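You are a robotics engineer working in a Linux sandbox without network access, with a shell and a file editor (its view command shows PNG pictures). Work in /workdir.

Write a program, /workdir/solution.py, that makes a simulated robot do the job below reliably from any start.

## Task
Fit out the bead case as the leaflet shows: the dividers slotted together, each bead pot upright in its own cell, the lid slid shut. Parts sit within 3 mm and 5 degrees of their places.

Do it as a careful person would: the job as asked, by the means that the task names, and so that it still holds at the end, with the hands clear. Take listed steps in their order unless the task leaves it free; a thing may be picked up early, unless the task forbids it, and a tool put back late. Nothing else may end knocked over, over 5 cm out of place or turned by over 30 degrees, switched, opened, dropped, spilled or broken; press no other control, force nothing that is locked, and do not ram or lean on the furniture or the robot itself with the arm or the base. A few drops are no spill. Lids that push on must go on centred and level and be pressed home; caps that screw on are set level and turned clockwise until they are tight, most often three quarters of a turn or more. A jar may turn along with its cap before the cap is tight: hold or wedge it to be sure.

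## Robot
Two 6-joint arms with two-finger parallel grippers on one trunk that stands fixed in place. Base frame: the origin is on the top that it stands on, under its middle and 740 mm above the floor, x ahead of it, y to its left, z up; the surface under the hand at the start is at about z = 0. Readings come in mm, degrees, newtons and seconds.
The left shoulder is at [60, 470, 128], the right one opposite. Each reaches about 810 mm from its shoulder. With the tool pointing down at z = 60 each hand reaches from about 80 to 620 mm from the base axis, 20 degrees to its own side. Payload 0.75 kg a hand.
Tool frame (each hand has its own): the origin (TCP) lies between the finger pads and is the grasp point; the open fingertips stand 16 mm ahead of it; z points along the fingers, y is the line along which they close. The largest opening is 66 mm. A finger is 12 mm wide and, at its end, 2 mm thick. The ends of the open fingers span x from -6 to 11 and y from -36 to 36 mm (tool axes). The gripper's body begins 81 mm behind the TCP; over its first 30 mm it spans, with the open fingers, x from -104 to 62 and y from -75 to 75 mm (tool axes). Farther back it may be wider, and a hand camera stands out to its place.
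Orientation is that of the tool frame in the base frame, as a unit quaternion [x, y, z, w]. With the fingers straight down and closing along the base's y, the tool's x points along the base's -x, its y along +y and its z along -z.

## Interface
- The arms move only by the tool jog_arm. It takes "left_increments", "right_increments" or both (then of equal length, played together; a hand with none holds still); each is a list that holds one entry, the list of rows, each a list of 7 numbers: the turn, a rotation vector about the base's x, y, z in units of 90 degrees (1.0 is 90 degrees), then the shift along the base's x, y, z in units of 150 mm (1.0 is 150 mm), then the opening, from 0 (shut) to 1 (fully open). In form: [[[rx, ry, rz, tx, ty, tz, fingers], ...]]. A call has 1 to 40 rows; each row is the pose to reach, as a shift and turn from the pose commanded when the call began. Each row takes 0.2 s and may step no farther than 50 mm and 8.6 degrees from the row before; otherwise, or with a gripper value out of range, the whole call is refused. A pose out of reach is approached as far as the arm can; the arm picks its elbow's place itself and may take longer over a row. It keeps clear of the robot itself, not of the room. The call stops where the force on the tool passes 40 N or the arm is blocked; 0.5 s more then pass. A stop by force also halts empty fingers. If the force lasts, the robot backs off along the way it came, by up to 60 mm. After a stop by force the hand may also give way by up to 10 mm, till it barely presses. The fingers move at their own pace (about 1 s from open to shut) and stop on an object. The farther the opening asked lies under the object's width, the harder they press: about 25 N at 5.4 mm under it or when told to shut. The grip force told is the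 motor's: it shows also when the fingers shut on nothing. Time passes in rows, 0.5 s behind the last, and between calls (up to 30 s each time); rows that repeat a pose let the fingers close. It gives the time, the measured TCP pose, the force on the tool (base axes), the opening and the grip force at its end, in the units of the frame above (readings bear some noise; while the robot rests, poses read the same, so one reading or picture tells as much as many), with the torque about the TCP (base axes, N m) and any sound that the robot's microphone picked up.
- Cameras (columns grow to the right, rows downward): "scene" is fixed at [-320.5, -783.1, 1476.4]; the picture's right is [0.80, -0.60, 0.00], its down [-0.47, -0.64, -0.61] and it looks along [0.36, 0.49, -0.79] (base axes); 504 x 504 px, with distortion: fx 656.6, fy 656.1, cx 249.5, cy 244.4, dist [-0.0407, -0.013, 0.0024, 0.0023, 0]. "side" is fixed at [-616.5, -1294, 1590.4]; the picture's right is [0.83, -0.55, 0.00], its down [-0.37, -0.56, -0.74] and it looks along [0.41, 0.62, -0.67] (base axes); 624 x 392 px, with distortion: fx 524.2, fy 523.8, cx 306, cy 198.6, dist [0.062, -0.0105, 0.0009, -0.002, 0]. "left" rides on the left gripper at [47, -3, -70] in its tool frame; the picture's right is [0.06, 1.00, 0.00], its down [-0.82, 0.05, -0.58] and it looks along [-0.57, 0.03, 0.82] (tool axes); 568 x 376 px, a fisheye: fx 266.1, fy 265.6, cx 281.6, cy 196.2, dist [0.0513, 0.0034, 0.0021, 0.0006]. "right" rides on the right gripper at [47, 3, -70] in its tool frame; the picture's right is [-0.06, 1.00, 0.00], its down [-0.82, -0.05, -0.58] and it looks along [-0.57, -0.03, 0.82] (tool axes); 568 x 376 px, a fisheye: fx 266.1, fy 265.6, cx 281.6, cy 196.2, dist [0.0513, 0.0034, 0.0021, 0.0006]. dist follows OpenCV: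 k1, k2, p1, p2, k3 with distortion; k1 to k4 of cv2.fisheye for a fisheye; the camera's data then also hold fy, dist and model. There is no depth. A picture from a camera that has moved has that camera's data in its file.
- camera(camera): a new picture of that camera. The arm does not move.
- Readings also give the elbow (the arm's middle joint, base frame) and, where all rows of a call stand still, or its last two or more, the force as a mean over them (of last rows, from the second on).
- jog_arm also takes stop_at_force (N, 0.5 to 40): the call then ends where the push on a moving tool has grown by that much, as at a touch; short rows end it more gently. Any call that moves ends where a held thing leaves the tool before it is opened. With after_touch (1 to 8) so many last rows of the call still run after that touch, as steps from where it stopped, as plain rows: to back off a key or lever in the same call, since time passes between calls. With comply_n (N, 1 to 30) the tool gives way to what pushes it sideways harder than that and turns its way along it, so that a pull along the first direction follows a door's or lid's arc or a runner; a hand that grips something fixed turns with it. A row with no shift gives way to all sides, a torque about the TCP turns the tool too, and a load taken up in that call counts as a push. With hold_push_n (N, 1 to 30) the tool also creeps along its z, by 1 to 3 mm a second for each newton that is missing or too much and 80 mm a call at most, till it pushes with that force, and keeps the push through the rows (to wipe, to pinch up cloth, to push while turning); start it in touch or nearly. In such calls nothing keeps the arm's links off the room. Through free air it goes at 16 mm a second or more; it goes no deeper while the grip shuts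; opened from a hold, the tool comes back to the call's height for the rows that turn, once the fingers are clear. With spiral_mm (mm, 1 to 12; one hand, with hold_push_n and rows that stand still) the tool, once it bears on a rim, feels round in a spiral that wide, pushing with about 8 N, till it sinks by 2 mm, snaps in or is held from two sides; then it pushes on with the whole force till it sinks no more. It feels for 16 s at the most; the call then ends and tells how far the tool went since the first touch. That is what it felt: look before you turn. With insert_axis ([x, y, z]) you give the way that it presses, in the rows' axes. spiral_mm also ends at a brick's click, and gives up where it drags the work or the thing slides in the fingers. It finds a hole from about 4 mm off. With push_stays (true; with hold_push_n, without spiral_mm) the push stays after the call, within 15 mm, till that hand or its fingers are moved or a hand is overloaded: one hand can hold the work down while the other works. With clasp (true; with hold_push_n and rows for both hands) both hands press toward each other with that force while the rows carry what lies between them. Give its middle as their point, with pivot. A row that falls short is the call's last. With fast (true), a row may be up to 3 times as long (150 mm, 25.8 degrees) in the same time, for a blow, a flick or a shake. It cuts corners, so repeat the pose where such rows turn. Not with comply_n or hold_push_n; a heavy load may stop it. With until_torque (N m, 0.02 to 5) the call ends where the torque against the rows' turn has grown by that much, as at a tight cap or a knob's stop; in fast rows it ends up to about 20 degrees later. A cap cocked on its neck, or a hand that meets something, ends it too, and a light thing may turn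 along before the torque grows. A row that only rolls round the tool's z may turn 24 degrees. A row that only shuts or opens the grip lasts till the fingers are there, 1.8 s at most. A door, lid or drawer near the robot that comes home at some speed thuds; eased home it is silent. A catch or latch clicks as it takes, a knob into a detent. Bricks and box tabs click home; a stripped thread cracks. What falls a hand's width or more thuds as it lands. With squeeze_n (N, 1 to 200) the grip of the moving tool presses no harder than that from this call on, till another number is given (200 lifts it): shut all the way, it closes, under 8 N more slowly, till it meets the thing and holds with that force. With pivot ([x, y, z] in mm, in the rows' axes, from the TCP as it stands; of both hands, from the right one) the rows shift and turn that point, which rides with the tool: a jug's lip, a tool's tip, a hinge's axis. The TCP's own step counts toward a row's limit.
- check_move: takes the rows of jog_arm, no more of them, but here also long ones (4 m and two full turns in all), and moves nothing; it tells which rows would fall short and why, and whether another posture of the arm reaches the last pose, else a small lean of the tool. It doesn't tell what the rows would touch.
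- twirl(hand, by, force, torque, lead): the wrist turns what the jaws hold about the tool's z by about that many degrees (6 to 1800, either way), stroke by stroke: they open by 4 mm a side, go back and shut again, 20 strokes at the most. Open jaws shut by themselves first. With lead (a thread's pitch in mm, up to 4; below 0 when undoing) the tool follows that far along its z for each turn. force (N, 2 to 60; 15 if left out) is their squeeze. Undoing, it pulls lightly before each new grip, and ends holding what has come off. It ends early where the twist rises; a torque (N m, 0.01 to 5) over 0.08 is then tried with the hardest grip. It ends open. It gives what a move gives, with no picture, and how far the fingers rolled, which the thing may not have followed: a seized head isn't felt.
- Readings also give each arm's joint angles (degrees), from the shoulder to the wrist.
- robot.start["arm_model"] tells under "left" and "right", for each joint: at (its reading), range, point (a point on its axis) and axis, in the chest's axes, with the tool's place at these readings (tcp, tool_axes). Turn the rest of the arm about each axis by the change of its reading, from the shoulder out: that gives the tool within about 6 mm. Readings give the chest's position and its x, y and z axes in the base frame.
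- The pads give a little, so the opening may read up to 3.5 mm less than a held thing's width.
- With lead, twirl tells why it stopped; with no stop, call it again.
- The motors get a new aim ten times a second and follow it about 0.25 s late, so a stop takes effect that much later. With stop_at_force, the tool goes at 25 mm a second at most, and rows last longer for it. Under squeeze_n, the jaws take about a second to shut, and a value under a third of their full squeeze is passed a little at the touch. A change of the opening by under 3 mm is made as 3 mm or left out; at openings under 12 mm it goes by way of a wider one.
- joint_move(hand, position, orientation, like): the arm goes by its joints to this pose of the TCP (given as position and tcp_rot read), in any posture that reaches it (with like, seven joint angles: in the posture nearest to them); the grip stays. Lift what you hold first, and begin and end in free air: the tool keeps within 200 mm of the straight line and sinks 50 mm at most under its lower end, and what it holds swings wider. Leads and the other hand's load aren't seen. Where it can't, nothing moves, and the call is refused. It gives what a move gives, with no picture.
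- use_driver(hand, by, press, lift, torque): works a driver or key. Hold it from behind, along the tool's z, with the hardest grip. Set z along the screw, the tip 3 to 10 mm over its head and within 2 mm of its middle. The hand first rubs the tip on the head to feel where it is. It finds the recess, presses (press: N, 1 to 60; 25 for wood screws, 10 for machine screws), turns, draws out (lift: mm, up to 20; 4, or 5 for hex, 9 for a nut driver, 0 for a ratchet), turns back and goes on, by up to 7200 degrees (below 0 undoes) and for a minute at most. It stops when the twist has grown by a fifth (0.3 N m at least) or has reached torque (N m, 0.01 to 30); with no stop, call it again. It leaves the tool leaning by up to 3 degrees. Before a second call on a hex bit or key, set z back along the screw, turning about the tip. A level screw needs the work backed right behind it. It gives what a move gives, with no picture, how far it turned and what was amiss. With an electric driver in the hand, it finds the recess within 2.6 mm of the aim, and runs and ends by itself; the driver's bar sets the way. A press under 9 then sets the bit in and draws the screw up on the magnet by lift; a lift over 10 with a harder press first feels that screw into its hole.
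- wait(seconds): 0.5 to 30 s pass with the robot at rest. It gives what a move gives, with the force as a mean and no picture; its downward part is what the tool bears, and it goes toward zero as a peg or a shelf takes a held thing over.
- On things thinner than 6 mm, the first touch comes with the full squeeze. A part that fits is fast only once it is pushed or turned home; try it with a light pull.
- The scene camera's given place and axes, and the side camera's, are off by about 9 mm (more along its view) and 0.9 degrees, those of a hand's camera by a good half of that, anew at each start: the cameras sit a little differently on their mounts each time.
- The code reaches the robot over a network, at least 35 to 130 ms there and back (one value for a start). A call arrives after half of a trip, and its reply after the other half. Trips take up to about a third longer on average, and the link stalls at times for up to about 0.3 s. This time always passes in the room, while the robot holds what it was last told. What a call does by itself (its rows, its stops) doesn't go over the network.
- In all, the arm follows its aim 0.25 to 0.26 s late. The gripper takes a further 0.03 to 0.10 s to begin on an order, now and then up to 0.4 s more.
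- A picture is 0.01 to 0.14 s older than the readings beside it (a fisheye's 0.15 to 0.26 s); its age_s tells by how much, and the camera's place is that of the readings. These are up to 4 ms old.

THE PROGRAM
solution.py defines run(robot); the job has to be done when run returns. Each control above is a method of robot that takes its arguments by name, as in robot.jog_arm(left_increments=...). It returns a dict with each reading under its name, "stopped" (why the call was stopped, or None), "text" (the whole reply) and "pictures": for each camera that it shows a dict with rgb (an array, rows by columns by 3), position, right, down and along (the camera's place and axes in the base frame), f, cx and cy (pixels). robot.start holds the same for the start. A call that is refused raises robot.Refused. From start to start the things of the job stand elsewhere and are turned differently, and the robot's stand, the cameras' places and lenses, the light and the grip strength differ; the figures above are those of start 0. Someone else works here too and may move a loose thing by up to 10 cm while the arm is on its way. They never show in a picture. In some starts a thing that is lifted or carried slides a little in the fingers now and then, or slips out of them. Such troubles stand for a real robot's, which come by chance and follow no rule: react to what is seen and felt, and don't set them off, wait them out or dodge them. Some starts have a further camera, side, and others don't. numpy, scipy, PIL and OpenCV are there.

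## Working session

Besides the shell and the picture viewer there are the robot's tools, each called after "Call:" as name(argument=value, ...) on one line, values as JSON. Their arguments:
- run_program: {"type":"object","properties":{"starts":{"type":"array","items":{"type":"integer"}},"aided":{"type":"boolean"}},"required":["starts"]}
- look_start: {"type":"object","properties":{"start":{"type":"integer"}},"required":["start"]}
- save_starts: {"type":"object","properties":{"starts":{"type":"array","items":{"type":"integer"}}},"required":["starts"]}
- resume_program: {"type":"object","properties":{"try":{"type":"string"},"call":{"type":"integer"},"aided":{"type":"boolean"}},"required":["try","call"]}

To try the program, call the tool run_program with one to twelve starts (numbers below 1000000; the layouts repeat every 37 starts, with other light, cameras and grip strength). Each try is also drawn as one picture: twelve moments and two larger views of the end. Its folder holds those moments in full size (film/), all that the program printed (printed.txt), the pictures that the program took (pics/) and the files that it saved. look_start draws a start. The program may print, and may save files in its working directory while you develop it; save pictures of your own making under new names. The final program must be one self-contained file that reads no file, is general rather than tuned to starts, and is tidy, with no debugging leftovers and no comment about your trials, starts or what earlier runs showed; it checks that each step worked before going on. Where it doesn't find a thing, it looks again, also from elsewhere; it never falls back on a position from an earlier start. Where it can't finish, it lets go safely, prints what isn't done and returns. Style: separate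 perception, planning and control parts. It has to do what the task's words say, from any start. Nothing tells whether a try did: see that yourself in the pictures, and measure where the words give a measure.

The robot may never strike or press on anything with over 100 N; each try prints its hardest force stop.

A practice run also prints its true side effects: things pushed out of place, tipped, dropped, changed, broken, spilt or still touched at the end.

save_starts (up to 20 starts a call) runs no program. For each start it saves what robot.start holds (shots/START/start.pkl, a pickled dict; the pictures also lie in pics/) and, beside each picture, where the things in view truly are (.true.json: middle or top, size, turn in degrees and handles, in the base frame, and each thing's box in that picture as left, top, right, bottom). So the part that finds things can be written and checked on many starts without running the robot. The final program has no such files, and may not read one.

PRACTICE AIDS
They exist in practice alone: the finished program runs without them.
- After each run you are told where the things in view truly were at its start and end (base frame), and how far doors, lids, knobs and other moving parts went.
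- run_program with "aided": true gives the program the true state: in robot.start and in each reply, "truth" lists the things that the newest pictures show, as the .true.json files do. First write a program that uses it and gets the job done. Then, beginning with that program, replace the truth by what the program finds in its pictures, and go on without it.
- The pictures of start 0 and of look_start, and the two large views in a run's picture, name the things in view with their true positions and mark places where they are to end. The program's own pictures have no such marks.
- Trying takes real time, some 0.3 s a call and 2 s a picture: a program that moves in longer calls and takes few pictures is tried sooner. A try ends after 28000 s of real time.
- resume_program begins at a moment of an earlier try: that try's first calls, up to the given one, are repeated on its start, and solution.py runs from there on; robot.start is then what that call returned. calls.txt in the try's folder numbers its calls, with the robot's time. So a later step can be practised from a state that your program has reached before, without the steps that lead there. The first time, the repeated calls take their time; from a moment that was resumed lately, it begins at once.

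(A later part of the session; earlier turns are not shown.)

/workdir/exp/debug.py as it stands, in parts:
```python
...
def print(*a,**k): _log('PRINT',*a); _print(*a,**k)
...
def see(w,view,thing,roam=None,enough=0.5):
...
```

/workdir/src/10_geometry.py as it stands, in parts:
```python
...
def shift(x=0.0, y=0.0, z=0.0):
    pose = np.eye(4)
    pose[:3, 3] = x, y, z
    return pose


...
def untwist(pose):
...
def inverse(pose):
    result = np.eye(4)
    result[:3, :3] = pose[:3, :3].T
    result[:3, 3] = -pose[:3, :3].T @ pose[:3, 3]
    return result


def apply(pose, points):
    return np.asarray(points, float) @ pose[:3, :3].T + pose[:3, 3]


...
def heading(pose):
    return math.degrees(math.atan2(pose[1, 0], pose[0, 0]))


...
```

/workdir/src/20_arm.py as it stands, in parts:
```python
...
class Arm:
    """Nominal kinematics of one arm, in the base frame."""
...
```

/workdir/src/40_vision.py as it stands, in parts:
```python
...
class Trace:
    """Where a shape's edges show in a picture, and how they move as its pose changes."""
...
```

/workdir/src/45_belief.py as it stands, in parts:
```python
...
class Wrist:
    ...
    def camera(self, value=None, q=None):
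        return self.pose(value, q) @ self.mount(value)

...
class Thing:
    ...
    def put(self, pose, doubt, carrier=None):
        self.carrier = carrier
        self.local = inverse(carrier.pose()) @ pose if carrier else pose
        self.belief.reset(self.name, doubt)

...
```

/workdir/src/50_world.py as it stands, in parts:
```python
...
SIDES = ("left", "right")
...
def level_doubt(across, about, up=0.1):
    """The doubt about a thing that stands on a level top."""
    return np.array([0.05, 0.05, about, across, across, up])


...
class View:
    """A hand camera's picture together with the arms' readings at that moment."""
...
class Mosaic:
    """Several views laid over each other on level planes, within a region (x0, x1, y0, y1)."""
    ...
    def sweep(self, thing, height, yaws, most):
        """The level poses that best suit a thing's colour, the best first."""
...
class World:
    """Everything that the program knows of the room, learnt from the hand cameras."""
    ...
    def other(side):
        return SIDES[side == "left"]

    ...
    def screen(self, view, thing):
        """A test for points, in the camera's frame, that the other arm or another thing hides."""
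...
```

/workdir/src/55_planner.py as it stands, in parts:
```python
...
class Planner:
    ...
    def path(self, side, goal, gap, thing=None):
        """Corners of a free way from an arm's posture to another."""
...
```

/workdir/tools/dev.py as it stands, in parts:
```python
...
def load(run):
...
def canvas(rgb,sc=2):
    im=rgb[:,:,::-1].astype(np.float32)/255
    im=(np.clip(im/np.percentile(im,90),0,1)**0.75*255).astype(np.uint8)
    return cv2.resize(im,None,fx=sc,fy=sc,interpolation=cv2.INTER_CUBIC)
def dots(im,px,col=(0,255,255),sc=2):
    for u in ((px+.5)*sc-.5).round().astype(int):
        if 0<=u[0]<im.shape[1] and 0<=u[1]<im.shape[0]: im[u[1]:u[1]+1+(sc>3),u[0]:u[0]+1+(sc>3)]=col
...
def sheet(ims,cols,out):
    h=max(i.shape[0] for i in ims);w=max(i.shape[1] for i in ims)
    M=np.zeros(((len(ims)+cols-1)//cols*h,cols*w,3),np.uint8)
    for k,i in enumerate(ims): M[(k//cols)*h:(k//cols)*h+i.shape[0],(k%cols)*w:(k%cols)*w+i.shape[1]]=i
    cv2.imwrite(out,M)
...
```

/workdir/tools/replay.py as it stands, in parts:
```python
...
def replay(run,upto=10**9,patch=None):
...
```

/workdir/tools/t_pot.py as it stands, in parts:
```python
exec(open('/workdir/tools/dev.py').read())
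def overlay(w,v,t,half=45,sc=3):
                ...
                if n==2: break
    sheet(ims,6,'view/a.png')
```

```bash
cd /workdir; cat src/70_scout.py src/80_job.py; cat exp/debug.py
```

```text
# ======================================================================================
# The job: looking around
# ======================================================================================

NUDGE, SLIP = np.array([0, 0, 2.0, 5, 5, 0]), free_doubt(5, 8)
OVERVIEWS = (("right", -40), ("left", 100), ("right", -220), ("left", 280))


class Scout:
    """Takes the cameras to where they can find, measure and check things."""

    def __init__(self, world, planner, hands):
        self.world, self.planner, self.hands, self.blank = world, planner, hands, {}

    def look(self, hand):
        """Takes a picture; pots that it shows to be gone from their places count as lost."""
        view, world = hand.picture(), self.world
        for pot in world.pots:
            if pot.local is not None and pot.carrier in (None, world.case) and apart(view.camera(), pot.pose())[0] < 330:
                paint = world.paint(view, pot)
                if paint is not None and pot.colour.distance(paint) > 3.5 and (world.see(view, pot, enough=1) or 0) < 0.3:
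                    pot.lose()
        return view

    def visit(self, side, target, merit, distances, **options):
        """Brings a camera to the best place that it can get to for a look at a target."""
        for q in self.planner.vantages(self.blank[side], target, merit, distances, **options)[:4]:
            try:
                self.hands[side].travel(q)
                return self.look(self.hands[side])
            except Trouble as trouble:
                print("Looking from elsewhere:", trouble)
        return None

    def alone(self, side):
        self.hands[self.world.other(side)].park()
        return self.hands[side]

    def calibrate(self):
        """Finds the case and learns both arms' errors from views of it."""
        world, case, views = self.world, self.world.case, []
        for hand in self.hands.values():
            hand.park()
        for side, y in OVERVIEWS * 2:
            if case.local is None:
                hand = self.alone(side)
                hand.travel(hand.wrist.arm.solve(shift(290, y, 270) @ downward()))
                view = self.own_fingers(hand)
                poses = Mosaic(world, [view], (60, 570, y - 380, y + 380), 5.0).sweep(case, BOARD_TOP, range(-24, 25, 6), 3)
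                world.adopt(case, [(pose, level_doubt(15, 5)) for pose in poses], [view], enough=0.6, looks=1)
        if case.local is None:
            raise Trouble("the case was not found")
        for side in sorted(SIDES, key=lambda side: side != view.side):
            views += self.study_case(self.alone(side))
        for view in views:
            view.develop(world.gains[view.side])
        x, y = case.pose()[:2, 3]
        mosaic = Mosaic(world, views, (x - 280, x + 280, y - 600, y + 600), 5.0)
        poses = mosaic.sweep(world.board, BOARD_TOP, heading(case.pose()) + np.arange(-6, 7, 2), 3)
        if not world.adopt(world.board, [(pose, level_doubt(6, 1.5)) for pose in poses], views, good=0.6, looks=6):
            raise Trouble("the board was not found")
        world.recalibrate(views)
        self.planner.explored = True
        return views

    def own_fingers(self, hand):
        """Takes a picture and learns from it how the camera sits on the hand."""
        view = self.blank[hand.side] = hand.picture()
        self.world.see_fingers(view)
        return view

    def study_case(self, hand, wanted=8):
        """Looks at the case from above, then in postures that differ as much as may be."""
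        world, case, views, postures = self.world, self.world.case, [], []
        middle = apply(case.pose(), (0, 0, 40))
        above = shift(middle[0] - 15, middle[1] + math.copysign(60, hand.wrist.arm.shoulder[1]), 270) @ downward()
        hand.travel(next(q for share in np.linspace(0, 1, 9) if (q := self.planner.reach(
            hand.side, between(above, hand.wrist.pose(q=self.planner.rest(hand.side)), share))) is not None))
        view = self.own_fingers(hand)

        def merit(view):
            novelty = min(np.linalg.norm((view.q - q) * (2, 1.5, 1, 1, 1, 0.5)) for q in postures)
            return min(view.locate(apply(case.pose(), case.shape.skin))[1].mean(), 0.85) + 0.001 * min(novelty, 25 * len(postures) + 25)

        for _ in range(2 * wanted):
            postures.append(hand.wrist.q)
            if view and (world.see(view, case, enough=0.58) or 0) >= 0.58:
                world.balance(view)
                views.append(view)
                if len(views) == wanted:
                    return views
            view = self.visit(hand.side, apply(case.pose(), (0, 0, 40)), merit, (200, 290), slant=20)
        raise Trouble(f"the {hand.side} camera does not show the case well")

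    def cover(self, points, views, distances):
        """Adds views until each of the points has been seen from near, as far as the arms allow."""
        def shown(view):
            rays = points - view.camera()[:3, 3]
            length = np.linalg.norm(rays, axis=1)
            near = (length < 1.25 * distances[1]) & (rays[:, 2] < -0.68 * length)
            return near & view.locate(points + (0, 0, 20))[1] & view.locate(points, self.world.screen(view, None))[1]

        views, unseen = list(views), np.ones(len(points), bool)
        for view in views:
            unseen &= ~shown(view)
        while unseen.any():
            first = points[unseen][np.argmin(points[unseen, 1])]
            around = unseen & (np.linalg.norm(points - first, axis=1) < 170)
            side = SIDES[bool(points[around, 1].mean() < 0)]
            self.alone(side)
            view = self.visit(side, points[around].mean(0), lambda view: shown(view) @ (unseen + 2.0 * around), distances)
            unseen &= np.linalg.norm(points - first, axis=1) > 45
            if view:
                views.append(view)
                unseen &= ~shown(view)
        return views

    def search(self, views=()):
        """Finds the parts whose places are not known: near where they were, then everywhere, then closer."""
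        world = self.world
        for radius, distances in ((135, (210, 270)), (math.inf, (270, 330)), (math.inf, (190, 240))):
            missing = [thing for thing in world.parts if thing.local is None]
            points = apply(world.board.pose(), lattice(np.arange(-240, 241, 30), np.arange(-420, 511, 30), [15]))
            points = points[Solids(self.planner.fixtures()).distances(points).min(0) > 5]
            points = points[Solids(world.placed()).distances(points).min(0) > 8]
            if radius < math.inf:
                places = [thing.last_seen[:2] for thing in missing if thing.last_seen is not None]
                points = points[[any(math.dist(point[:2], place) < radius for place in places) for point in points]]
            if missing and len(points):
                low, high = points.min(0) - 50, points.max(0) + 50
                seen, views = self.cover(points, views, distances), ()
                if seen:
                    world.find(missing, seen, (low[0], high[0], low[1], high[1]))
        missing = [thing.name for thing in world.parts if thing.local is None]
        if missing:
            raise Trouble("not found: " + ", ".join(missing))

    def watch(self, side, things, distances=(170, 260), **options):
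        """Brings a camera to where it measures some things best."""
        middle = np.mean([apply(thing.pose(), thing.shape.middle) for thing in things], 0)
        view = self.visit(side, middle, lambda view: -sum(self.world.vagueness(view, thing) for thing in things),
                          distances, slant=45, **options)
        if view is None:
            raise Trouble(f"the {side} camera cannot get a look at the {things[0].name}")
        return view

    def confirm(self, view, thing, roam):
        """Whether a view shows a thing about where it is expected."""
        enough = 0.38 if is_pot(thing) else 0.55 if thing is self.world.case else 0.45
        return (self.world.see(view, thing, roam, enough) or 0) >= enough

    def nearest_side(self, thing):
        return min(SIDES, key=lambda side: np.linalg.norm(self.world.wrists[side].arm.shoulder - thing.pose()[:3, 3]))

    def examine_lying(self, pot):
        """Takes a close look at a pot on its side to be sure which end is the cap."""
        side, evidence = self.nearest_side(pot), 0.0
        self.alone(side)
        for _ in range(3):
            view = self.watch(side, [pot], (150, 200))
            if pot.local is None:
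                raise Trouble(f"the {pot.name} has been moved")
            pose = pot.pose()
            if not self.world.adopt(pot, [(pose @ flip, lying_doubt(3, 10)) for flip in (turn(), turn(x=180))], [view], 0.33):
                pot.lose()
                raise Trouble(f"the {pot.name} has been moved")
            evidence = evidence * np.sign(pose[:3, 2] @ pot.pose()[:3, 2]) + self.world.cap_evidence(view, pot)
            if evidence < 0:
                pot.put(pot.pose() @ turn(x=180), lying_doubt(1.5, 3))
                evidence = -evidence
            if evidence > 1.5:
                break
# ======================================================================================
# The job: fitting out the case
# ======================================================================================

ATTEMPTS = 10
SEATED_MM, SEATED_DEGREES = 2.1, 3.5


class Job:
    def __init__(self, robot):
        self.world = world = World({side: Arm(side, robot.start) for side in SIDES})
        self.planner = Planner(world)
        link = Link(robot, world)
        self.hands = {side: Hand(link, self.planner, side) for side in SIDES}
        self.scout = Scout(world, self.planner, self.hands)
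        self.steps = dict([*zip(world.long, LONG_SLOTS), *zip(world.short, SHORT_SLOTS), *zip(world.pots, CELLS),
                           (world.lid, LID_SHUT)])

    def prepare(self):
        self.scout.search(self.scout.calibrate())
        for thing in (*self.world.long, *self.world.short, self.world.lid):
            self.planner.note_stand(thing)

    def offset(self, thing, place):
        """How far a part is from a place in the case, in mm and degrees."""
        relation = inverse(self.world.case.pose() @ place) @ thing.pose()
        angle = lean(relation) if is_pot(thing) else min(apart(spin, relation)[1] for spin in handling(thing).spins)
        return np.linalg.norm(relation[:3, 3]), angle

    def seated(self, thing):
        if thing.carrier is not self.world.case:
            return False
        distance, angle = self.offset(thing, self.steps[thing])
        return distance < SEATED_MM and angle < SEATED_DEGREES

    def plan(self, thing):
        case = self.world.case.pose()
        if is_pot(thing):
            waystations = self.planner.pot_waystations(thing)
        else:
            kin = next(group for group in (self.world.long, self.world.short, [thing]) if thing in group)
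            waystations = [case @ self.steps[other] for other in kin if other is not thing and not self.seated(other)]
        return self.planner.route(thing, case @ self.steps[thing], waystations)

    def fit(self, thing):
        """Brings a part to its place, by as many moves and new tries as it takes."""
        for _ in range(ATTEMPTS):
            if self.seated(thing):
                return
            try:
                held = any(hand.load is thing for hand in self.hands.values())
                if not held:
                    self.scout.search()
                    if is_pot(thing) and lean(thing.pose()) > 30:
                        self.scout.examine_lying(thing)
                move = self.plan(thing)
                hand = self.scout.alone(move.side)
                if not held:
                    self.pick(hand, thing, move)
                if thing is self.world.lid:
                    self.slide_in(hand, thing, move)
                else:
                    self.set_down(hand, thing, move)
            except Trouble as trouble:
                print(f"Trying the {thing.name} again:", trouble)
                self.withdraw()
        raise Trouble(f"the {thing.name} is not in its place")

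    def withdraw(self):
        """Brings low hands straight up; empty fingers open a little first."""
        for hand in self.hands.values():
            load = hand.load
            points = apply(load.pose(), load.shape.skin) if load else apply(hand.wrist.pose(), TIP[None])
            if points[:, 2].min() < SAFE_HEIGHT - 4:
                if not load and hand.drive.opening == 0:
                    hand.drive.set_fingers(max(hand.wrist.gap + 6, 14))
                hand.lift(SAFE_HEIGHT + 5 - points[:, 2].min())

    def pick(self, hand, thing, move):
        grip, planned = move.take.spin @ move.grip, thing.pose()
        above_top = apply(planned, thing.shape.skin)[:, 2].max() - apply(planned @ grip, TIP)[2] + 9
        hand.travel_to(shift(z=move.take.rise) @ planned @ grip, move.take.gap)
        for height in (above_top, 0):
            view = self.scout.look(hand)
            if thing.carrier is self.world.case:
                self.scout.confirm(view, self.world.case, NUDGE)
            if thing.local is not None and not self.scout.confirm(view, thing, NUDGE if lean(planned) < 30 else lying_doubt(5, 5)):
                thing.lose()
            if any(part.local is None for part in self.world.parts) or apart(planned, thing.pose())[0] > 8:
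                raise Trouble("something has been moved")
            hand.slide(shift(z=height) @ thing.pose() @ grip)
            hand.settle(shift(z=height) @ thing.pose() @ grip, 1.2, 1.5 if height == 0 else 3)
        hand.grasp(thing, grip)
        hand.lift(move.take.rise)

    def measure(self, thing, *hands):
        """Sees how a held part sits in the fingers and where the case is."""
        shown = False
        for hand in hands:
            view = self.scout.look(hand)
            self.scout.confirm(view, self.world.case, NUDGE)
            shown |= self.scout.confirm(view, thing, SLIP)
        if not shown:
            raise Trouble(f"the {thing.name} does not show in the fingers")

    def set_down(self, hand, thing, move):
        world, helper = self.world, self.hands[self.world.other(hand.side)]
        inside = world.ground(move.pose[:3, 3]) > BOARD_TOP
        support = world.case if inside else world.board
        place = inverse(support.pose()) @ move.pose

        def goal(height):
            return shift(z=height) @ support.pose() @ place @ move.leave.spin @ inverse(thing.pose()) @ hand.wrist.pose()

        hand.travel_to(goal(move.leave.rise))
        eyes = [hand] if is_pot(thing) else [helper, hand]
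        if helper in eyes:
            self.scout.watch(helper.side, [thing, world.case], other_at=[hand.wrist.readings(goal(0))])
        self.measure(thing, *eyes)
        for height in (28, 5) if is_pot(thing) else (56, 32):
            hand.slide(goal(height))
            hand.settle(goal(height))
            self.measure(thing, eyes[0])
            hand.settle(goal(height))
        hand.slide(goal(-0.8), 5.0, touching=True)
        self.measure(thing, eyes[0])
        pose = thing.pose()
        hand.drive.set_fingers(move.leave.gap)
        if is_pot(thing):
            pose = shift(*(pose - support.pose() @ place)[:2, 3]) @ support.pose() @ place
        thing.put(pose, free_doubt(1.0, 1.0) if not is_pot(thing) else level_doubt(1.5, 0.1, 0.6), support if inside else None)
        hand.lift(move.leave.rise)
        self.measure(thing, *eyes)

    def slide_in(self, hand, lid, move):
        world, helper = self.world, self.hands[self.world.other(hand.side)]

        def goal(out, height=2.2):
            return world.case.pose() @ shift(0, -out, height) @ LID_SHUT @ inverse(lid.pose()) @ hand.wrist.pose()

        hand.travel_to(goal(196, 25))
        self.scout.watch(helper.side, [lid, world.case], other_at=[hand.wrist.readings(goal(out)) for out in (190, 90)])
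        self.measure(lid, helper)
        for out in (192, 187):
            hand.slide(goal(out))
            hand.settle(goal(out), 0.8, 1.2)
            self.measure(lid, helper)
            hand.settle(goal(out), 0.8, 1.2)
        for out in (165, 120):
            hand.slide(goal(out, 1.0), 5.0, touching=True)
            self.measure(lid, helper)
        helper.park()
        for out in (60, 0):
            hand.slide(goal(out, 0.8), 6.0, touching=True)
            self.measure(lid, hand)
        pose = lid.pose()
        hand.drive.set_fingers(move.leave.gap)
        lid.put(pose, free_doubt(1, 1), world.case)
        hand.lift(70)
        self.measure(lid, hand)

    def run(self):
        try:
            self.prepare()
            for thing in self.steps:
                self.fit(thing)
        except Trouble as trouble:
            print("Giving up:", trouble)
        for hand in self.hands.values():
            hand.park()


def run(robot):
    Job(robot).run()
import pickle as _pk, time as _tm, os as _os, traceback as _tb
RESUME=None
STOP=None
_F=open('trace.txt','w') if __name__!='x' else None
class _S: calls=0; quiet=0; last=None; t0=_tm.time(); canv={}; truth={}; pic=0
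def _log(*a):
    _F.write('%3d t%4.0f c%3.0f  '%(_S.calls,_S.last['time'] if _S.last else 0,_tm.process_time())+' '.join(str(x) for x in a)+'\n'); _F.flush()
_print=print
def print(*a,**k): _log('PRINT',*a); _print(*a,**k)
def _r(v,n=1): return '['+' '.join('%.*f'%(n,x) for x in np.ravel(v))+']'
class Rec:
    def __init__(s,robot): s._r=robot; s.start=robot.start; s.Refused=robot.Refused; s.log=[('start',None,robot.start)]; _S.last=robot.start if 'time' in robot.start else None
    def __getattr__(s,n):
        def f(**k):
            _S.calls+=1
            r=getattr(s._r,n)(**k)
            if 'left_position' in r: _S.last=r
            if r.get('stopped'): _log('STOPPED',r['stopped'])
            if n!='camera':
                for key in r:
                    if 'sound' in key or 'hear' in key or 'microphone' in key: _log('SOUND',key,r[key])
            if n=='camera': _S.pic=_S.calls; _S.truth=r.get('truth') or []
            s.log.append((n,k,{a:b for a,b in r.items() if a!='pictures'})); return r
        return f
def _canvas(rgb,sc=2):
    im=rgb[:,:,::-1].astype(np.float32)/255
    im=(np.clip(im/np.percentile(im,95),0,1)**0.8*255).astype(np.uint8)
    return np.ascontiguousarray(cv2.resize(im,None,fx=sc,fy=sc,interpolation=cv2.INTER_CUBIC))
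def _rel(w,t):
    p=inverse(w.case.pose())@t.pose()
    if t is w.case: return _r(untwist(inverse(w.board.pose())@t.pose())[2:]) if w.board.local is not None else ''
    return _r(p[:3,3])+(' ax'+_r(np.degrees(p[:3,2][:2])) if is_pot(t) else ' rot'+_r(untwist(turn(z=-90*round(heading(p)/90))@p)[:3]))
def _true(w,t):
    tr=_S.truth or []; c=[x for x in tr if 'case' in x['name']]
    if not c or t is w.case or t is w.board: return ''
    C=shift(*c[0]['centre'])@turn(z=c[0]['yaw']+90)@shift(z=-29); p=apply(inverse(w.case.pose()),t.pose()[:3,3])
    o=[x for x in tr if t.name.split()[0] in x['name'].split() and 'board' not in x['name']]
    if not o: return ''
    x=min(o,key=lambda x:np.linalg.norm(apply(inverse(C),x['centre'])-p)); return 'TRUE'+_r(apply(inverse(C),x['centre'])-(0,0,11*(t is w.lid)),0)+' yaw%d tilt%d'%(x['yaw']-c[0]['yaw'],x['tilt'])
_see=World.see
def see(w,view,thing,roam=None,enough=0.5):
    q=_see(w,view,thing,roam,enough)
    if not _S.quiet:
        _log('  see',view.side[0],thing.name,'%.2f'%q if q is not None else None,_rel(w,thing),_true(w,thing))
        if not hasattr(view,'num'): view.num=_S.pic
        if _S.canv.get('n')!=view.num: _S.canv={'n':view.num,'im':_canvas(view.data['rgb'])}
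        im=_S.canv['im']; tr=Trace(view.picture,thing.shape,inverse(view.camera())@thing.pose(),w.screen(view,thing))
        for u in ((tr.pixels+.5)*2-.5).round().astype(int): im[max(u[1],0):u[1]+2,max(u[0],0):u[0]+1]=(0,255,255) if thing is w.case else (255,0,255)
        cv2.imwrite('v%03d.jpg'%view.num,im,[1,88])
    return q
World.see=see
_adopt=World.adopt
def adopt(w,thing,guesses,views,*a,**k):
    _S.quiet+=1
    try: q=_adopt(w,thing,guesses,views,*a,**k)
    finally: _S.quiet-=1
    _log('  adopt',thing.name,'%.2f'%q,len(guesses),_rel(w,thing) if thing.local is not None else None); return q
World.adopt=adopt
def _wrap(cls,name,after=None,before=None):
    f=getattr(cls,name)
    def g(s,*a,**k):
        if before: _log(before(s,*a,**k))
        r=f(s,*a,**k)
        if after: _log(after(s,r,*a,**k))
        return r
    setattr(cls,name,g)
_wrap(Hand,'slide',lambda h,r,p,*a,**k:' slide %s to%s miss%s gap%.1f F%s'%(h.side[0],_r(p[:3,3],0),_r(h.miss(p)),h.wrist.gap,_r(_S.last[h.side+'_ft_force'],0)))
_wrap(Hand,'travel',lambda h,r,q,*a,**k:' travel %s at%s q%s gap%.1f'%(h.side[0],_r(h.wrist.pose()[:3,3],0),_r(h.wrist.q,0),h.wrist.gap))
_wrap(Drive,'set_fingers',lambda d,r,o:' fingers %.0f -> %.1f'%(o,d.wrist.gap))
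_wrap(Planner,'route',lambda p,m,t,*a:'ROUTE %s %s grip%s take(c%.2f gap%d room%.1f) to%s lean%.0f leave(c%.2f gap%d room%.1f)'%(t.name,m.side,_r(m.grip[:3,2],2),m.take.cost,m.take.gap,m.take.room,_r(m.pose[:3,3],0),lean(m.pose),m.leave.cost,m.leave.gap,m.leave.room))
_wrap(World,'cap_evidence',lambda w,r,*a:'  cap %.1f'%r)
def _state(job):
    w=job.world; every=[w.case,w.board,*w.parts]; car={id(w.case):'case',**{id(x):h for h,x in w.wrists.items()}}
    return dict(mean=w.belief.mean,cov=w.belief.cov,gains=w.gains,things=[(t.local,car.get(id(t.carrier)),t.last_seen) for t in every],
      stands=[(p,s.solid) for p,s in job.planner.stands],wr={h:(x.q,x.gap) for h,x in w.wrists.items()},blank={h:(v.data,v.gap) for h,v in job.scout.blank.items()},
      drives={h:{k:v for k,v in x.drive.__dict__.items() if k not in('link','wrist','arm')} for h,x in job.hands.items()},start={k:v for k,v in job._start.items() if k!='pictures'},calls=_S.calls)
def _restore(job,d):
    w=job.world; w.belief.mean,w.belief.cov,w.gains=d['mean'].copy(),d['cov'].copy(),d['gains']; car={'case':w.case,None:None,**w.wrists}
    for t,(l,c,s) in zip([w.case,w.board,*w.parts],d['things']): t.local,t.carrier,t.last_seen=l,car[c],s
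    job.planner.stands=[(p,Solid(s)) for p,s in d['stands']]; job.planner.explored=True
    for h in SIDES:
        w.wrists[h].q,w.wrists[h].gap=d['wr'][h][0],d['blank'][h][1]; job.scout.blank[h]=View(w,h,d['blank'][h][0]); w.wrists[h].gap=d['wr'][h][1]; job.hands[h].drive.__dict__.update(d['drives'][h])
    _S.calls=d['calls']
_fit=Job.fit
class _Stop(BaseException): pass
def fit(job,thing,*a,**k):
    if not job.seated(thing):
        _log('=== FIT',thing.name); _pk.dump(_state(job),open('state_%03d.pkl'%_S.calls,'wb'))
        if STOP and thing.name.startswith(STOP): raise _Stop
    return _fit(job,thing,*a,**k)
Job.fit=fit
def run(robot):
    robot=Rec(robot)
    try:
        if RESUME:
            d=_pk.load(open(RESUME,'rb')); robot.start=d['start']; job=Job(robot); _restore(job,d); job.prepare=lambda:None
        else: job=Job(robot)
        job._start=robot.start; job.run()
    except _Stop: pass
    except Exception: _log(_tb.format_exc()); _print(_tb.format_exc()[-900:])
    finally: _pk.dump(robot.log,open('log.pkl','wb')); _print('real %.0f cpu %.0f calls %d'%(_tm.time()-_S.t0,_tm.process_time(),_S.calls))
```

```bash
cd /workdir; cat tools/replay.py tools/dev.py tools/t_plan.py tools/sheet.py; cat runs/013_start8/trace.txt | tail -60; ls runs
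```

```text
"""replay(run, upto): re-runs the run's own solution.py offline on the logged replies; returns (module globals, job) when call `upto` is reached."""
import glob,pickle,json,os,sys,cv2,numpy as np,tempfile
class Halt(BaseException): pass
class Fake:
    class Refused(Exception): pass
    def __init__(s,run,upto):
        s.log=pickle.load(open(run+'/log.pkl','rb')); s.start=s.log[0][2]; s.k=0; s.upto=upto
        s.pics=[f for f in sorted(glob.glob(run+'/pics/*.png'),key=lambda f:int(os.path.basename(f).split('_')[0])) if not os.path.basename(f).startswith('000')]
    def __getattr__(s,n):
        def f(**k):
            s.k+=1
            if s.k>s.upto or s.k>=len(s.log): raise Halt
            name,args,r=s.log[s.k]; assert name==n,(s.k,name,n)
            if n=='camera':
                p=s.pics.pop(0); d=json.load(open(p[:-3]+'json')); d['rgb']=cv2.imread(p)[:,:,::-1].copy(); r=dict(r,pictures={k['camera']:d})
            return r
        return f
def replay(run,upto=10**9,patch=None):
    run=os.path.abspath(run); os.chdir(tempfile.mkdtemp()); G={'__name__':'sol'}; exec(compile(open(run+'/solution.py').read(),run+'/solution.py','exec'),G); jobs=[]
    init=G['Job'].__init__
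    def i(s,r): jobs.append(s); init(s,r)
    G['Job'].__init__=i
    if patch: patch(G)
    try: G['run'](Fake(run,upto))
    except Halt: pass
    os.chdir('/workdir'); return G,jobs[0]
import glob,pickle,sys,time
for _f in sorted(glob.glob('/workdir/src/*.py')): exec(compile(open(_f).read(),_f,'exec'))
np.set_printoptions(precision=2,suppress=True,linewidth=180)
class _L: pass
def qof(arm,st,side):
    return arm.joints(st)
def load(run):
    log=pickle.load(open(run+'/log.pkl','rb')); out=[]; last=None; start=log[0][2]
    if 'arm_model' not in start: start=pickle.load(open('/workdir/shots/0/start.pkl','rb'))
    arms={h:Arm(h,start) for h in('left','right')}
    for k,(kind,a,r) in enumerate(log):
        if 'right_position' in r: last=r
        for c,p in r.get('pictures',{}).items():
            if c in arms: out.append(dict(data=p,side=c,call=k,tag=a.get('tag','') if isinstance(a,dict) else str(a),truth=r.get('truth'),q={h:qof(arms[h],last,h) for h in arms},gap={h:last[h+'_finger_gap'] for h in arms}))
    return start,arms,out
def canvas(rgb,sc=2):
    im=rgb[:,:,::-1].astype(np.float32)/255
    im=(np.clip(im/np.percentile(im,90),0,1)**0.75*255).astype(np.uint8)
    return cv2.resize(im,None,fx=sc,fy=sc,interpolation=cv2.INTER_CUBIC)
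def dots(im,px,col=(0,255,255),sc=2):
    for u in ((px+.5)*sc-.5).round().astype(int):
        if 0<=u[0]<im.shape[1] and 0<=u[1]<im.shape[0]: im[u[1]:u[1]+1+(sc>3),u[0]:u[0]+1+(sc>3)]=col
def label(im,t,y=18): cv2.putText(im,t,(5,y),0,0.55,(0,255,255),1)
def sheet(ims,cols,out):
    h=max(i.shape[0] for i in ims);w=max(i.shape[1] for i in ims)
    M=np.zeros(((len(ims)+cols-1)//cols*h,cols*w,3),np.uint8)
    for k,i in enumerate(ims): M[(k//cols)*h:(k//cols)*h+i.shape[0],(k%cols)*w:(k%cols)*w+i.shape[1]]=i
    cv2.imwrite(out,M)
NOBLOCK=lambda p:np.zeros(len(p),bool)
def cams(name):
    d=pickle.load(open('/workdir/view/cams_%s.pkl'%name,'rb'))
    for v in d['views']: v['pic']=Picture(v['data'],v['gains']); v['pic'].mask_fingers(v['tool'],v['gap'])
    return d['views'],d['base']
def ortho(v,o,ex,ey,nx,ny,step,grid=10):
    P=np.array(o,float)+np.arange(nx)[None,:,None]*step*np.array(ex)+np.arange(ny)[:,None,None]*step*np.array(ey)
    px=v['pic'].project(apply(inverse(v['cam']),P)).astype(np.float32); im=cv2.remap(canvas(v['data']['rgb'],1),px,None,cv2.INTER_CUBIC)
    a=np.dot(o,ex); b=np.dot(o,ey); sx=np.sum(ex) if np.abs(ex).max()==1 else 1; sy=np.sum(ey) if np.abs(ey).max()==1 else 1
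    for g in np.arange(np.ceil(a/grid)*grid,a+nx*step,grid):
        X=int(round((g-a)/step)); im[::6,X:X+1]=(255,255,0); cv2.putText(im,'%g'%(g*sx),(X+2,12),0,.35,(0,255,255),1)
    for g in np.arange(np.ceil(b/grid)*grid,b+ny*step,grid):
        Y=int(round((g-b)/step)); im[Y:Y+1,::6]=(255,255,0); cv2.putText(im,'%g'%(g*sy),(2,Y-2),0,.35,(0,255,255),1)
    return im
import json
def truth0(s):
    tr={}
    for f in glob.glob(f'/workdir/shots/{s}/pics/*.true.json'):
        for t in json.load(open(f))['things']: tr[t['name'] if 'divider' not in t['name'] else t['name']+str(t['centre'][0])]=t
    cy=[t['centre'][1]+{'woo':0,'sli':245,'lon':245,'sho':245}[n[:3]] for n,t in tr.items() if n[:3] in('woo','sli','lon','sho')][0]
    return cy,tr
def world(s):
    start,arms,ps=load('/workdir/runs/012_start%s'%s); w=World(arms); d=pickle.load(open('/workdir/view/world_%s.pkl'%s,'rb')); V=[]
    w.belief.mean,w.belief.cov,w.gains,w.case.local,w.board.local=d['mean'],d['cov'],d['gains'],d['case'],d['board']
    for p in ps:
        for h in SIDES: w.wrists[h].note(p['q'][h],p['gap'][h])
        v=View(w,p['side'],p['data']); v.tag=p['tag']; v.truth=p['truth']
        if p['call']: V.append(v)
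    return start,w,V
exec(open('/workdir/tools/t_pot.py').read().split("if __name__")[0])
from multiprocessing import Pool
def ideal(s):
    st=pickle.load(open(f'shots/{s}/start.pkl','rb')); cy,tr=truth0(s); w=World({h:Arm(h,st) for h in SIDES}); w.note(st); P=Planner(w); d=level_doubt(1,1)
    w.case.put(shift(305,cy,12),d); w.board.put(shift(325,cy-30,12),d); P.explored=True
    for t,x in zip(w.long+w.short,(62,94,126,158)): t.put(shift(305+x,cy-245,26),d); P.note_stand(t)
    w.lid.put(shift(257,cy-245,20),d); P.note_stand(w.lid)
    for t in w.pots: t.put(truepose(w,tr[t.name.replace(' ',' bead ')],cy),d)
    for h in SIDES: w.wrists[h].note(P.rest(h),66)
    return w,P
def gs(g):
    z=g[:3,2]; return '%d/%d'%(round(np.degrees(np.arctan2(-z[0]-(z[1] if abs(g[1,0])>.5 else 0),-z[2]))),round(np.degrees(np.arcsin(g[2,1]))))
def one(s):
    w,P=ideal(s); c=w.case.pose(); out=['%d'%s]; t0=time.time()
    steps=[(t,p,[c@x for x in sl[k+1:]]) for ts,sl in((w.long,LONG_SLOTS),(w.short,SHORT_SLOTS)) for k,(t,p) in enumerate(zip(ts,sl))]+[(t,p,None) for t,p in zip(w.pots,CELLS)]+[(w.lid,LID_SHUT,[])]
    for t,p,ws in steps:
        o=t.name[:2]+':'
        for n in range(5):
            try:
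                t1=time.time(); T=c@p; m=P.route(t,T,P.pot_waystations(t) if ws is None else ws); dt=time.time()-t1; wr=w.wrists[m.side]
                a=t.pose()@m.take.spin@m.grip; b=m.pose@m.leave.spin@m.grip
                q=P.reach(m.side,shift(z=m.take.rise)@a); n1=len(P.path(m.side,q,m.take.gap)); wr.note(P.reach(m.side,a),30); t.put(t.pose(),np.ones(6),wr); wr.note(q,30)
                q=P.reach(m.side,shift(z=m.leave.rise)@b); n2=len(P.path(m.side,q,35,t)); wr.note(q,30); t.put(m.pose,np.ones(6)); P.path(m.side,P.rest(m.side),66); wr.note(P.rest(m.side),66)
                o+='%s%s[%.0f,%.0f]'%(m.side[0].upper(),gs(m.grip).replace('0/0','') if gs(m.grip)=='0/0' else gs(m.grip),min(m.take.room,9),min(m.leave.room,9))+('t%.0f'%dt if dt>8 else '')
                if m.pose is T: break
                o+='>(%d,%d%s)'%(*m.pose[:2,3],'*' if lean(m.pose)>45 else '')
            except Trouble as e: o+=' FAIL %s'%e; t.put(c@p,np.ones(6)); [w.wrists[h].note(P.rest(h),66) for h in SIDES]; break
        out.append(o)
    print(*out,'T%.0f'%(time.time()-t0),flush=True)
if __name__=='__main__': Pool(2).map(one,[int(s) for s in sys.argv[1:]],1)
import sys,cv2,numpy as np,os
out=sys.argv[1]; cols=int(sys.argv[2]); sc=float(sys.argv[3]); fs=sys.argv[4:]
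ims=[]
for f in fs:
    im=cv2.imread(f); im=cv2.resize(im,None,fx=sc,fy=sc,interpolation=cv2.INTER_CUBIC if sc>1 else cv2.INTER_AREA)
    cv2.putText(im,os.path.basename(f)[:-4],(5,18),0,0.55,(0,255,255),1); ims.append(im)
h=max(i.shape[0] for i in ims);w=max(i.shape[1] for i in ims)
rows=(len(ims)+cols-1)//cols
M=np.zeros((rows*h,cols*w,3),np.uint8)
for k,i in enumerate(ims): M[(k//cols)*h:(k//cols)*h+i.shape[0],(k%cols)*w:(k%cols)*w+i.shape[1]]=i
cv2.imwrite(out,M)
 26 t  89 c 10   travel r at[329 -421 279] q[8 -16 97 0 99 8] gap66.0
 27 t  94 c 10   travel l at[260 61 270] q[64 22 51 0 106 64] gap66.0
 28 t  94 c 11    see l case 0.73  
 29 t 100 c 11   travel l at[249 7 233] q[70 17 69 -8 76 156] gap66.0
 30 t 100 c 12    see l case 0.78  
 32 t 115 c 12   travel l at[344 30 198] q[50 27 61 18 83 -157] gap66.0
 33 t 115 c 13    see l case 0.76  
 34 t 119 c 13   travel l at[238 -1 176] q[80 17 84 -31 64 -155] gap66.0
 35 t 119 c 14    see l case 0.68  
 36 t 124 c 14   travel l at[265 -17 219] q[76 39 35 -24 105 -84] gap66.0
 37 t 124 c 14    see l case 0.81  
 38 t 130 c 15   travel l at[302 99 225] q[48 6 86 21 74 -5] gap66.0
 39 t 130 c 15    see l case 0.83  
 40 t 134 c 15   travel l at[237 74 223] q[73 1 93 -17 67 -8] gap66.0
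 41 t 134 c 15    see l case 0.78  
 42 t 139 c 16   travel l at[341 48 231] q[48 39 33 22 112 17] gap66.0
 43 t 139 c 16    see l case 0.85  
 43 t 139 c 18    adopt board 0.70 3 [19.3 -30.9 0.1] rot[-0.0 0.1 -0.1]
 44 t 155 c 28   travel l at[329 432 279] q[8 -16 97 0 99 8] gap66.0
 45 t 158 c 28   travel r at[240 -431 251] q[-4 -20 110 17 113 30] gap66.0
 48 t 169 c 29   travel r at[503 -287 217] q[33 21 67 -26 91 -136] gap66.0
 50 t 172 c 29   travel r at[226 -272 223] q[39 -7 102 16 105 -132] gap66.0
 53 t 185 c 29   travel r at[396 -227 206] q[42 -2 99 -13 66 95] gap66.0
 55 t 189 c 29   travel r at[333 -435 280] q[8 -16 97 0 99 8] gap66.0
 57 t 200 c 30   travel l at[463 304 228] q[25 -1 95 -6 62 -166] gap66.0
 60 t 215 c 31   travel l at[173 244 254] q[58 -12 100 7 105 160] gap66.0
 63 t 227 c 31   travel l at[445 517 257] q[-10 5 78 6 95 -115] gap66.0
 64 t 227 c 35    adopt long divider 1 0.77 8 [93.4 -244.5 14.3] rot[-0.0 0.1 0.1]
 64 t 227 c 37    adopt long divider 2 0.79 8 [61.5 -244.8 14.3] rot[-0.0 0.1 0.1]
 64 t 227 c 38    adopt short divider 1 0.70 8 [125.6 -244.9 14.1] rot[-0.0 0.0 0.0]
 64 t 227 c 40    adopt short divider 2 0.64 8 [157.6 -244.8 14.0] rot[-0.0 0.0 0.1]
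 64 t 227 c 43    adopt lid 0.56 8 [-52.1 -246.6 8.3] rot[-0.0 0.1 -0.1]
 64 t 227 c 45    adopt red pot 0.78 27 [26.4 170.7 19.7] ax[0.0 0.0]
 64 t 227 c 47    adopt orange pot 0.66 27 [-183.0 217.7 5.4] ax[-57.2 -2.7]
 64 t 227 c 48    adopt yellow pot 0.72 27 [153.4 271.2 19.4] ax[0.0 0.0]
 64 t 227 c 50    adopt green pot 0.62 27 [-126.3 398.3 6.1] ax[-7.6 56.8]
 64 t 227 c 58    adopt teal pot 0.00 27 None
 64 t 227 c 59    adopt blue pot 0.71 27 [-100.4 144.4 19.1] ax[0.0 0.0]
 64 t 227 c 60    adopt purple pot 0.74 27 [163.5 26.9 18.0] ax[0.1 0.0]
 64 t 227 c 61    adopt pink pot 0.68 27 [53.5 352.0 18.9] ax[0.0 0.0]
 64 t 227 c 62    adopt white pot 0.68 27 [156.9 360.6 19.1] ax[0.0 0.0]
 65 t 262 c 62   travel l at[327 435 280] q[8 -16 97 -0 99 8] gap66.0
 66 t 266 c 63   travel r at[194 -350 151] q[53 -16 126 -9 95 -30] gap66.0
 68 t 271 c 63   travel r at[506 -360 168] q[16 41 42 -9 120 -53] gap66.0
 71 t 282 c 64   travel r at[512 -385 169] q[7 4 99 8 51 141] gap66.0
 73 t 289 c 64   travel r at[145 -310 159] q[48 -23 128 14 91 65] gap66.0
 76 t 300 c 65   travel r at[389 -211 162] q[39 12 87 -2 80 -137] gap66.0
 78 t 303 c 66   travel r at[417 -62 130] q[58 39 56 -29 87 -125] gap66.0
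 80 t 312 c 66   travel r at[162 -10 152] q[70 32 59 17 102 55] gap66.0
 82 t 318 c 66   travel r at[331 -433 278] q[8 -16 96 -0 99 8] gap66.0
 84 t 329 c 67   travel l at[383 163 179] q[44 3 100 -0 53 -165] gap66.0
 87 t 343 c 68   travel l at[158 190 178] q[59 -23 126 20 59 107] gap66.0
 89 t 351 c 69   travel l at[142 335 162] q[45 -28 131 10 91 -30] gap66.0
 91 t 356 c 70   travel l at[445 344 170] q[12 18 78 13 96 25] gap66.0
 93 t 363 c 70   travel l at[275 391 172] q[14 -32 131 8 68 -76] gap66.0
 95 t 367 c 71   travel l at[193 443 141] q[21 -24 133 -7 93 -19] gap66.0
 97 t 372 c 72   travel l at[505 415 158] q[17 31 64 -23 103 -35] gap66.0
 98 t 372 c 82    adopt teal pot 0.00 27 None
 98 t 372 c 82  PRINT Giving up: not found: teal pot
 99 t 385 c 82   travel l at[327 434 280] q[8 -16 97 -0 99 8] gap66.0
003_start8
004_start8
005_start8
006_start8
007_start8
008_start0
008_start3
008_start8
009_start8
010_start3
010_start8
011_start8
012_start0
012_start13
012_start16
012_start2
012_start22
012_start27
012_start32
012_start34
012_start35
012_start4
012_start6
012_start9
013_start8
```

```bash
cd /workdir; export OMP_NUM_THREADS=1; cat > tools/t_r13.py <<'E'
import sys; sys.path.insert(0,'/workdir/tools')
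from replay import *
import pickle
box={}
def patch(G):
    f=G['World'].find
    def find(w,things,views,region):
        box.update(w=w,views=views,region=region); raise Halt
    G['World'].find=find
G,job=replay('runs/013_start8',64,patch)
w=box['w']; V=box['views']
d=dict(mean=w.belief.mean,cov=w.belief.cov,gains=w.gains,case=w.case.local,board=w.board.local,region=box['region'],start={k:v for k,v in job._start.items() if k!='pictures'},
  views=[dict(side=v.side,data=v.data,q=v.q,gap=v.gap,oq=v.other_q,og=v.other_gap) for v in V],wr={h:(x.q,x.gap) for h,x in w.wrists.items()})
pickle.dump(d,open('view/survey_8.pkl','wb')); print(len(V))
E
python3 tools/t_r13.py
```

```text
real 28 cpu 28 calls 64
23
```

```bash
cd /workdir; export OMP_NUM_THREADS=1; cat >> tools/dev.py <<'E'
def survey(name):
    d=pickle.load(open('/workdir/view/survey_%s.pkl'%name,'rb')); w=World({h:Arm(h,d['start']) for h in SIDES}); V=[]
    w.belief.mean,w.belief.cov,w.gains,w.case.local,w.board.local=d['mean'].copy(),d['cov'].copy(),d['gains'],d['case'],d['board']
    for v in d['views']:
        a,b=w.wrists[v['side']],w.wrists[w.other(v['side'])]; a.q,a.gap,b.q,b.gap=v['q'],v['gap'],v['oq'],v['og']; V.append(View(w,v['side'],v['data']))
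    for h in SIDES: w.wrists[h].q,w.wrists[h].gap=d['wr'][h]
    return w,V,d['region']
E
cat > tools/t_lid.py <<'E'
exec(open('/workdir/tools/dev.py').read())
w,V,reg=survey(8); M=Mosaic(w,V,reg,3.5); lid=w.lid; c=w.case.pose()
poses=M.sweep(lid,20,heading(w.board.pose())+np.arange(-12,13,4),8)
for p in poses: print(untwist(inverse(c)@p))
ims=[]
m0,c0=w.belief.mean.copy(),w.belief.cov.copy()
for pose in (poses[0],c@shift(-48,-245,8)):
    w.belief.mean,w.belief.cov=m0.copy(),c0.copy(); lid.put(pose,level_doubt(4,2.5)); mid=apply(pose,lid.shape.inside.mean(0))
    for v in sorted(V,key=lambda v:np.linalg.norm(v.camera()[:3,3]-mid))[:4]:
        q=w.see(v,lid,enough=.35); print(q,untwist(inverse(c)@lid.pose()))
        im=canvas(v.data['rgb']); tr=Trace(v.picture,lid.shape,inverse(v.camera())@lid.pose(),w.screen(v,lid)); dots(im,tr.pixels); ims.append(im)
sheet([ims[0],ims[1],ims[4],ims[5]],2,'view/a.png')
E
rm -f view/a.png; python3 tools/t_lid.py
```

```text
[  -0.02    0.04   11.98  -61.52 -244.72    8.28]
[  -0.03    0.04  -12.02  -30.02 -244.77    8.25]
[ -0.02   0.04  11.98  37.17 154.11   8.03]
[ -0.03   0.04  -8.02 -43.33 154.25   8.09]
[ -0.02   0.04   7.98 -64.61  -6.71   8.18]
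[-0.03  0.04 -8.02 64.92  7.06  8.08]
[  -0.03    0.04   -4.02  141.72 -105.07    8.07]
[ -0.03   0.04 -12.02  68.67 154.05   8.01]
0.8524725501752057 [  -0.03    0.04    0.16  -55.84 -245.18    8.28]
0.24671538751260852 [  -0.03    0.04    0.16  -55.84 -245.18    8.28]
None [  -0.03    0.04    0.16  -55.84 -245.18    8.28]
0.6375621754707997 [  -0.02    0.05    0.12  -55.25 -246.01    8.28]
0.8540151485529187 [   0.      0.      0.05  -52.27 -245.23    8.02]
0.24432691744844268 [   0.      0.      0.05  -52.27 -245.23    8.02]
None [   0.      0.      0.05  -52.27 -245.23    8.02]
0.6375789870719858 [   0.      0.01    0.09  -51.82 -246.      8.01]
```

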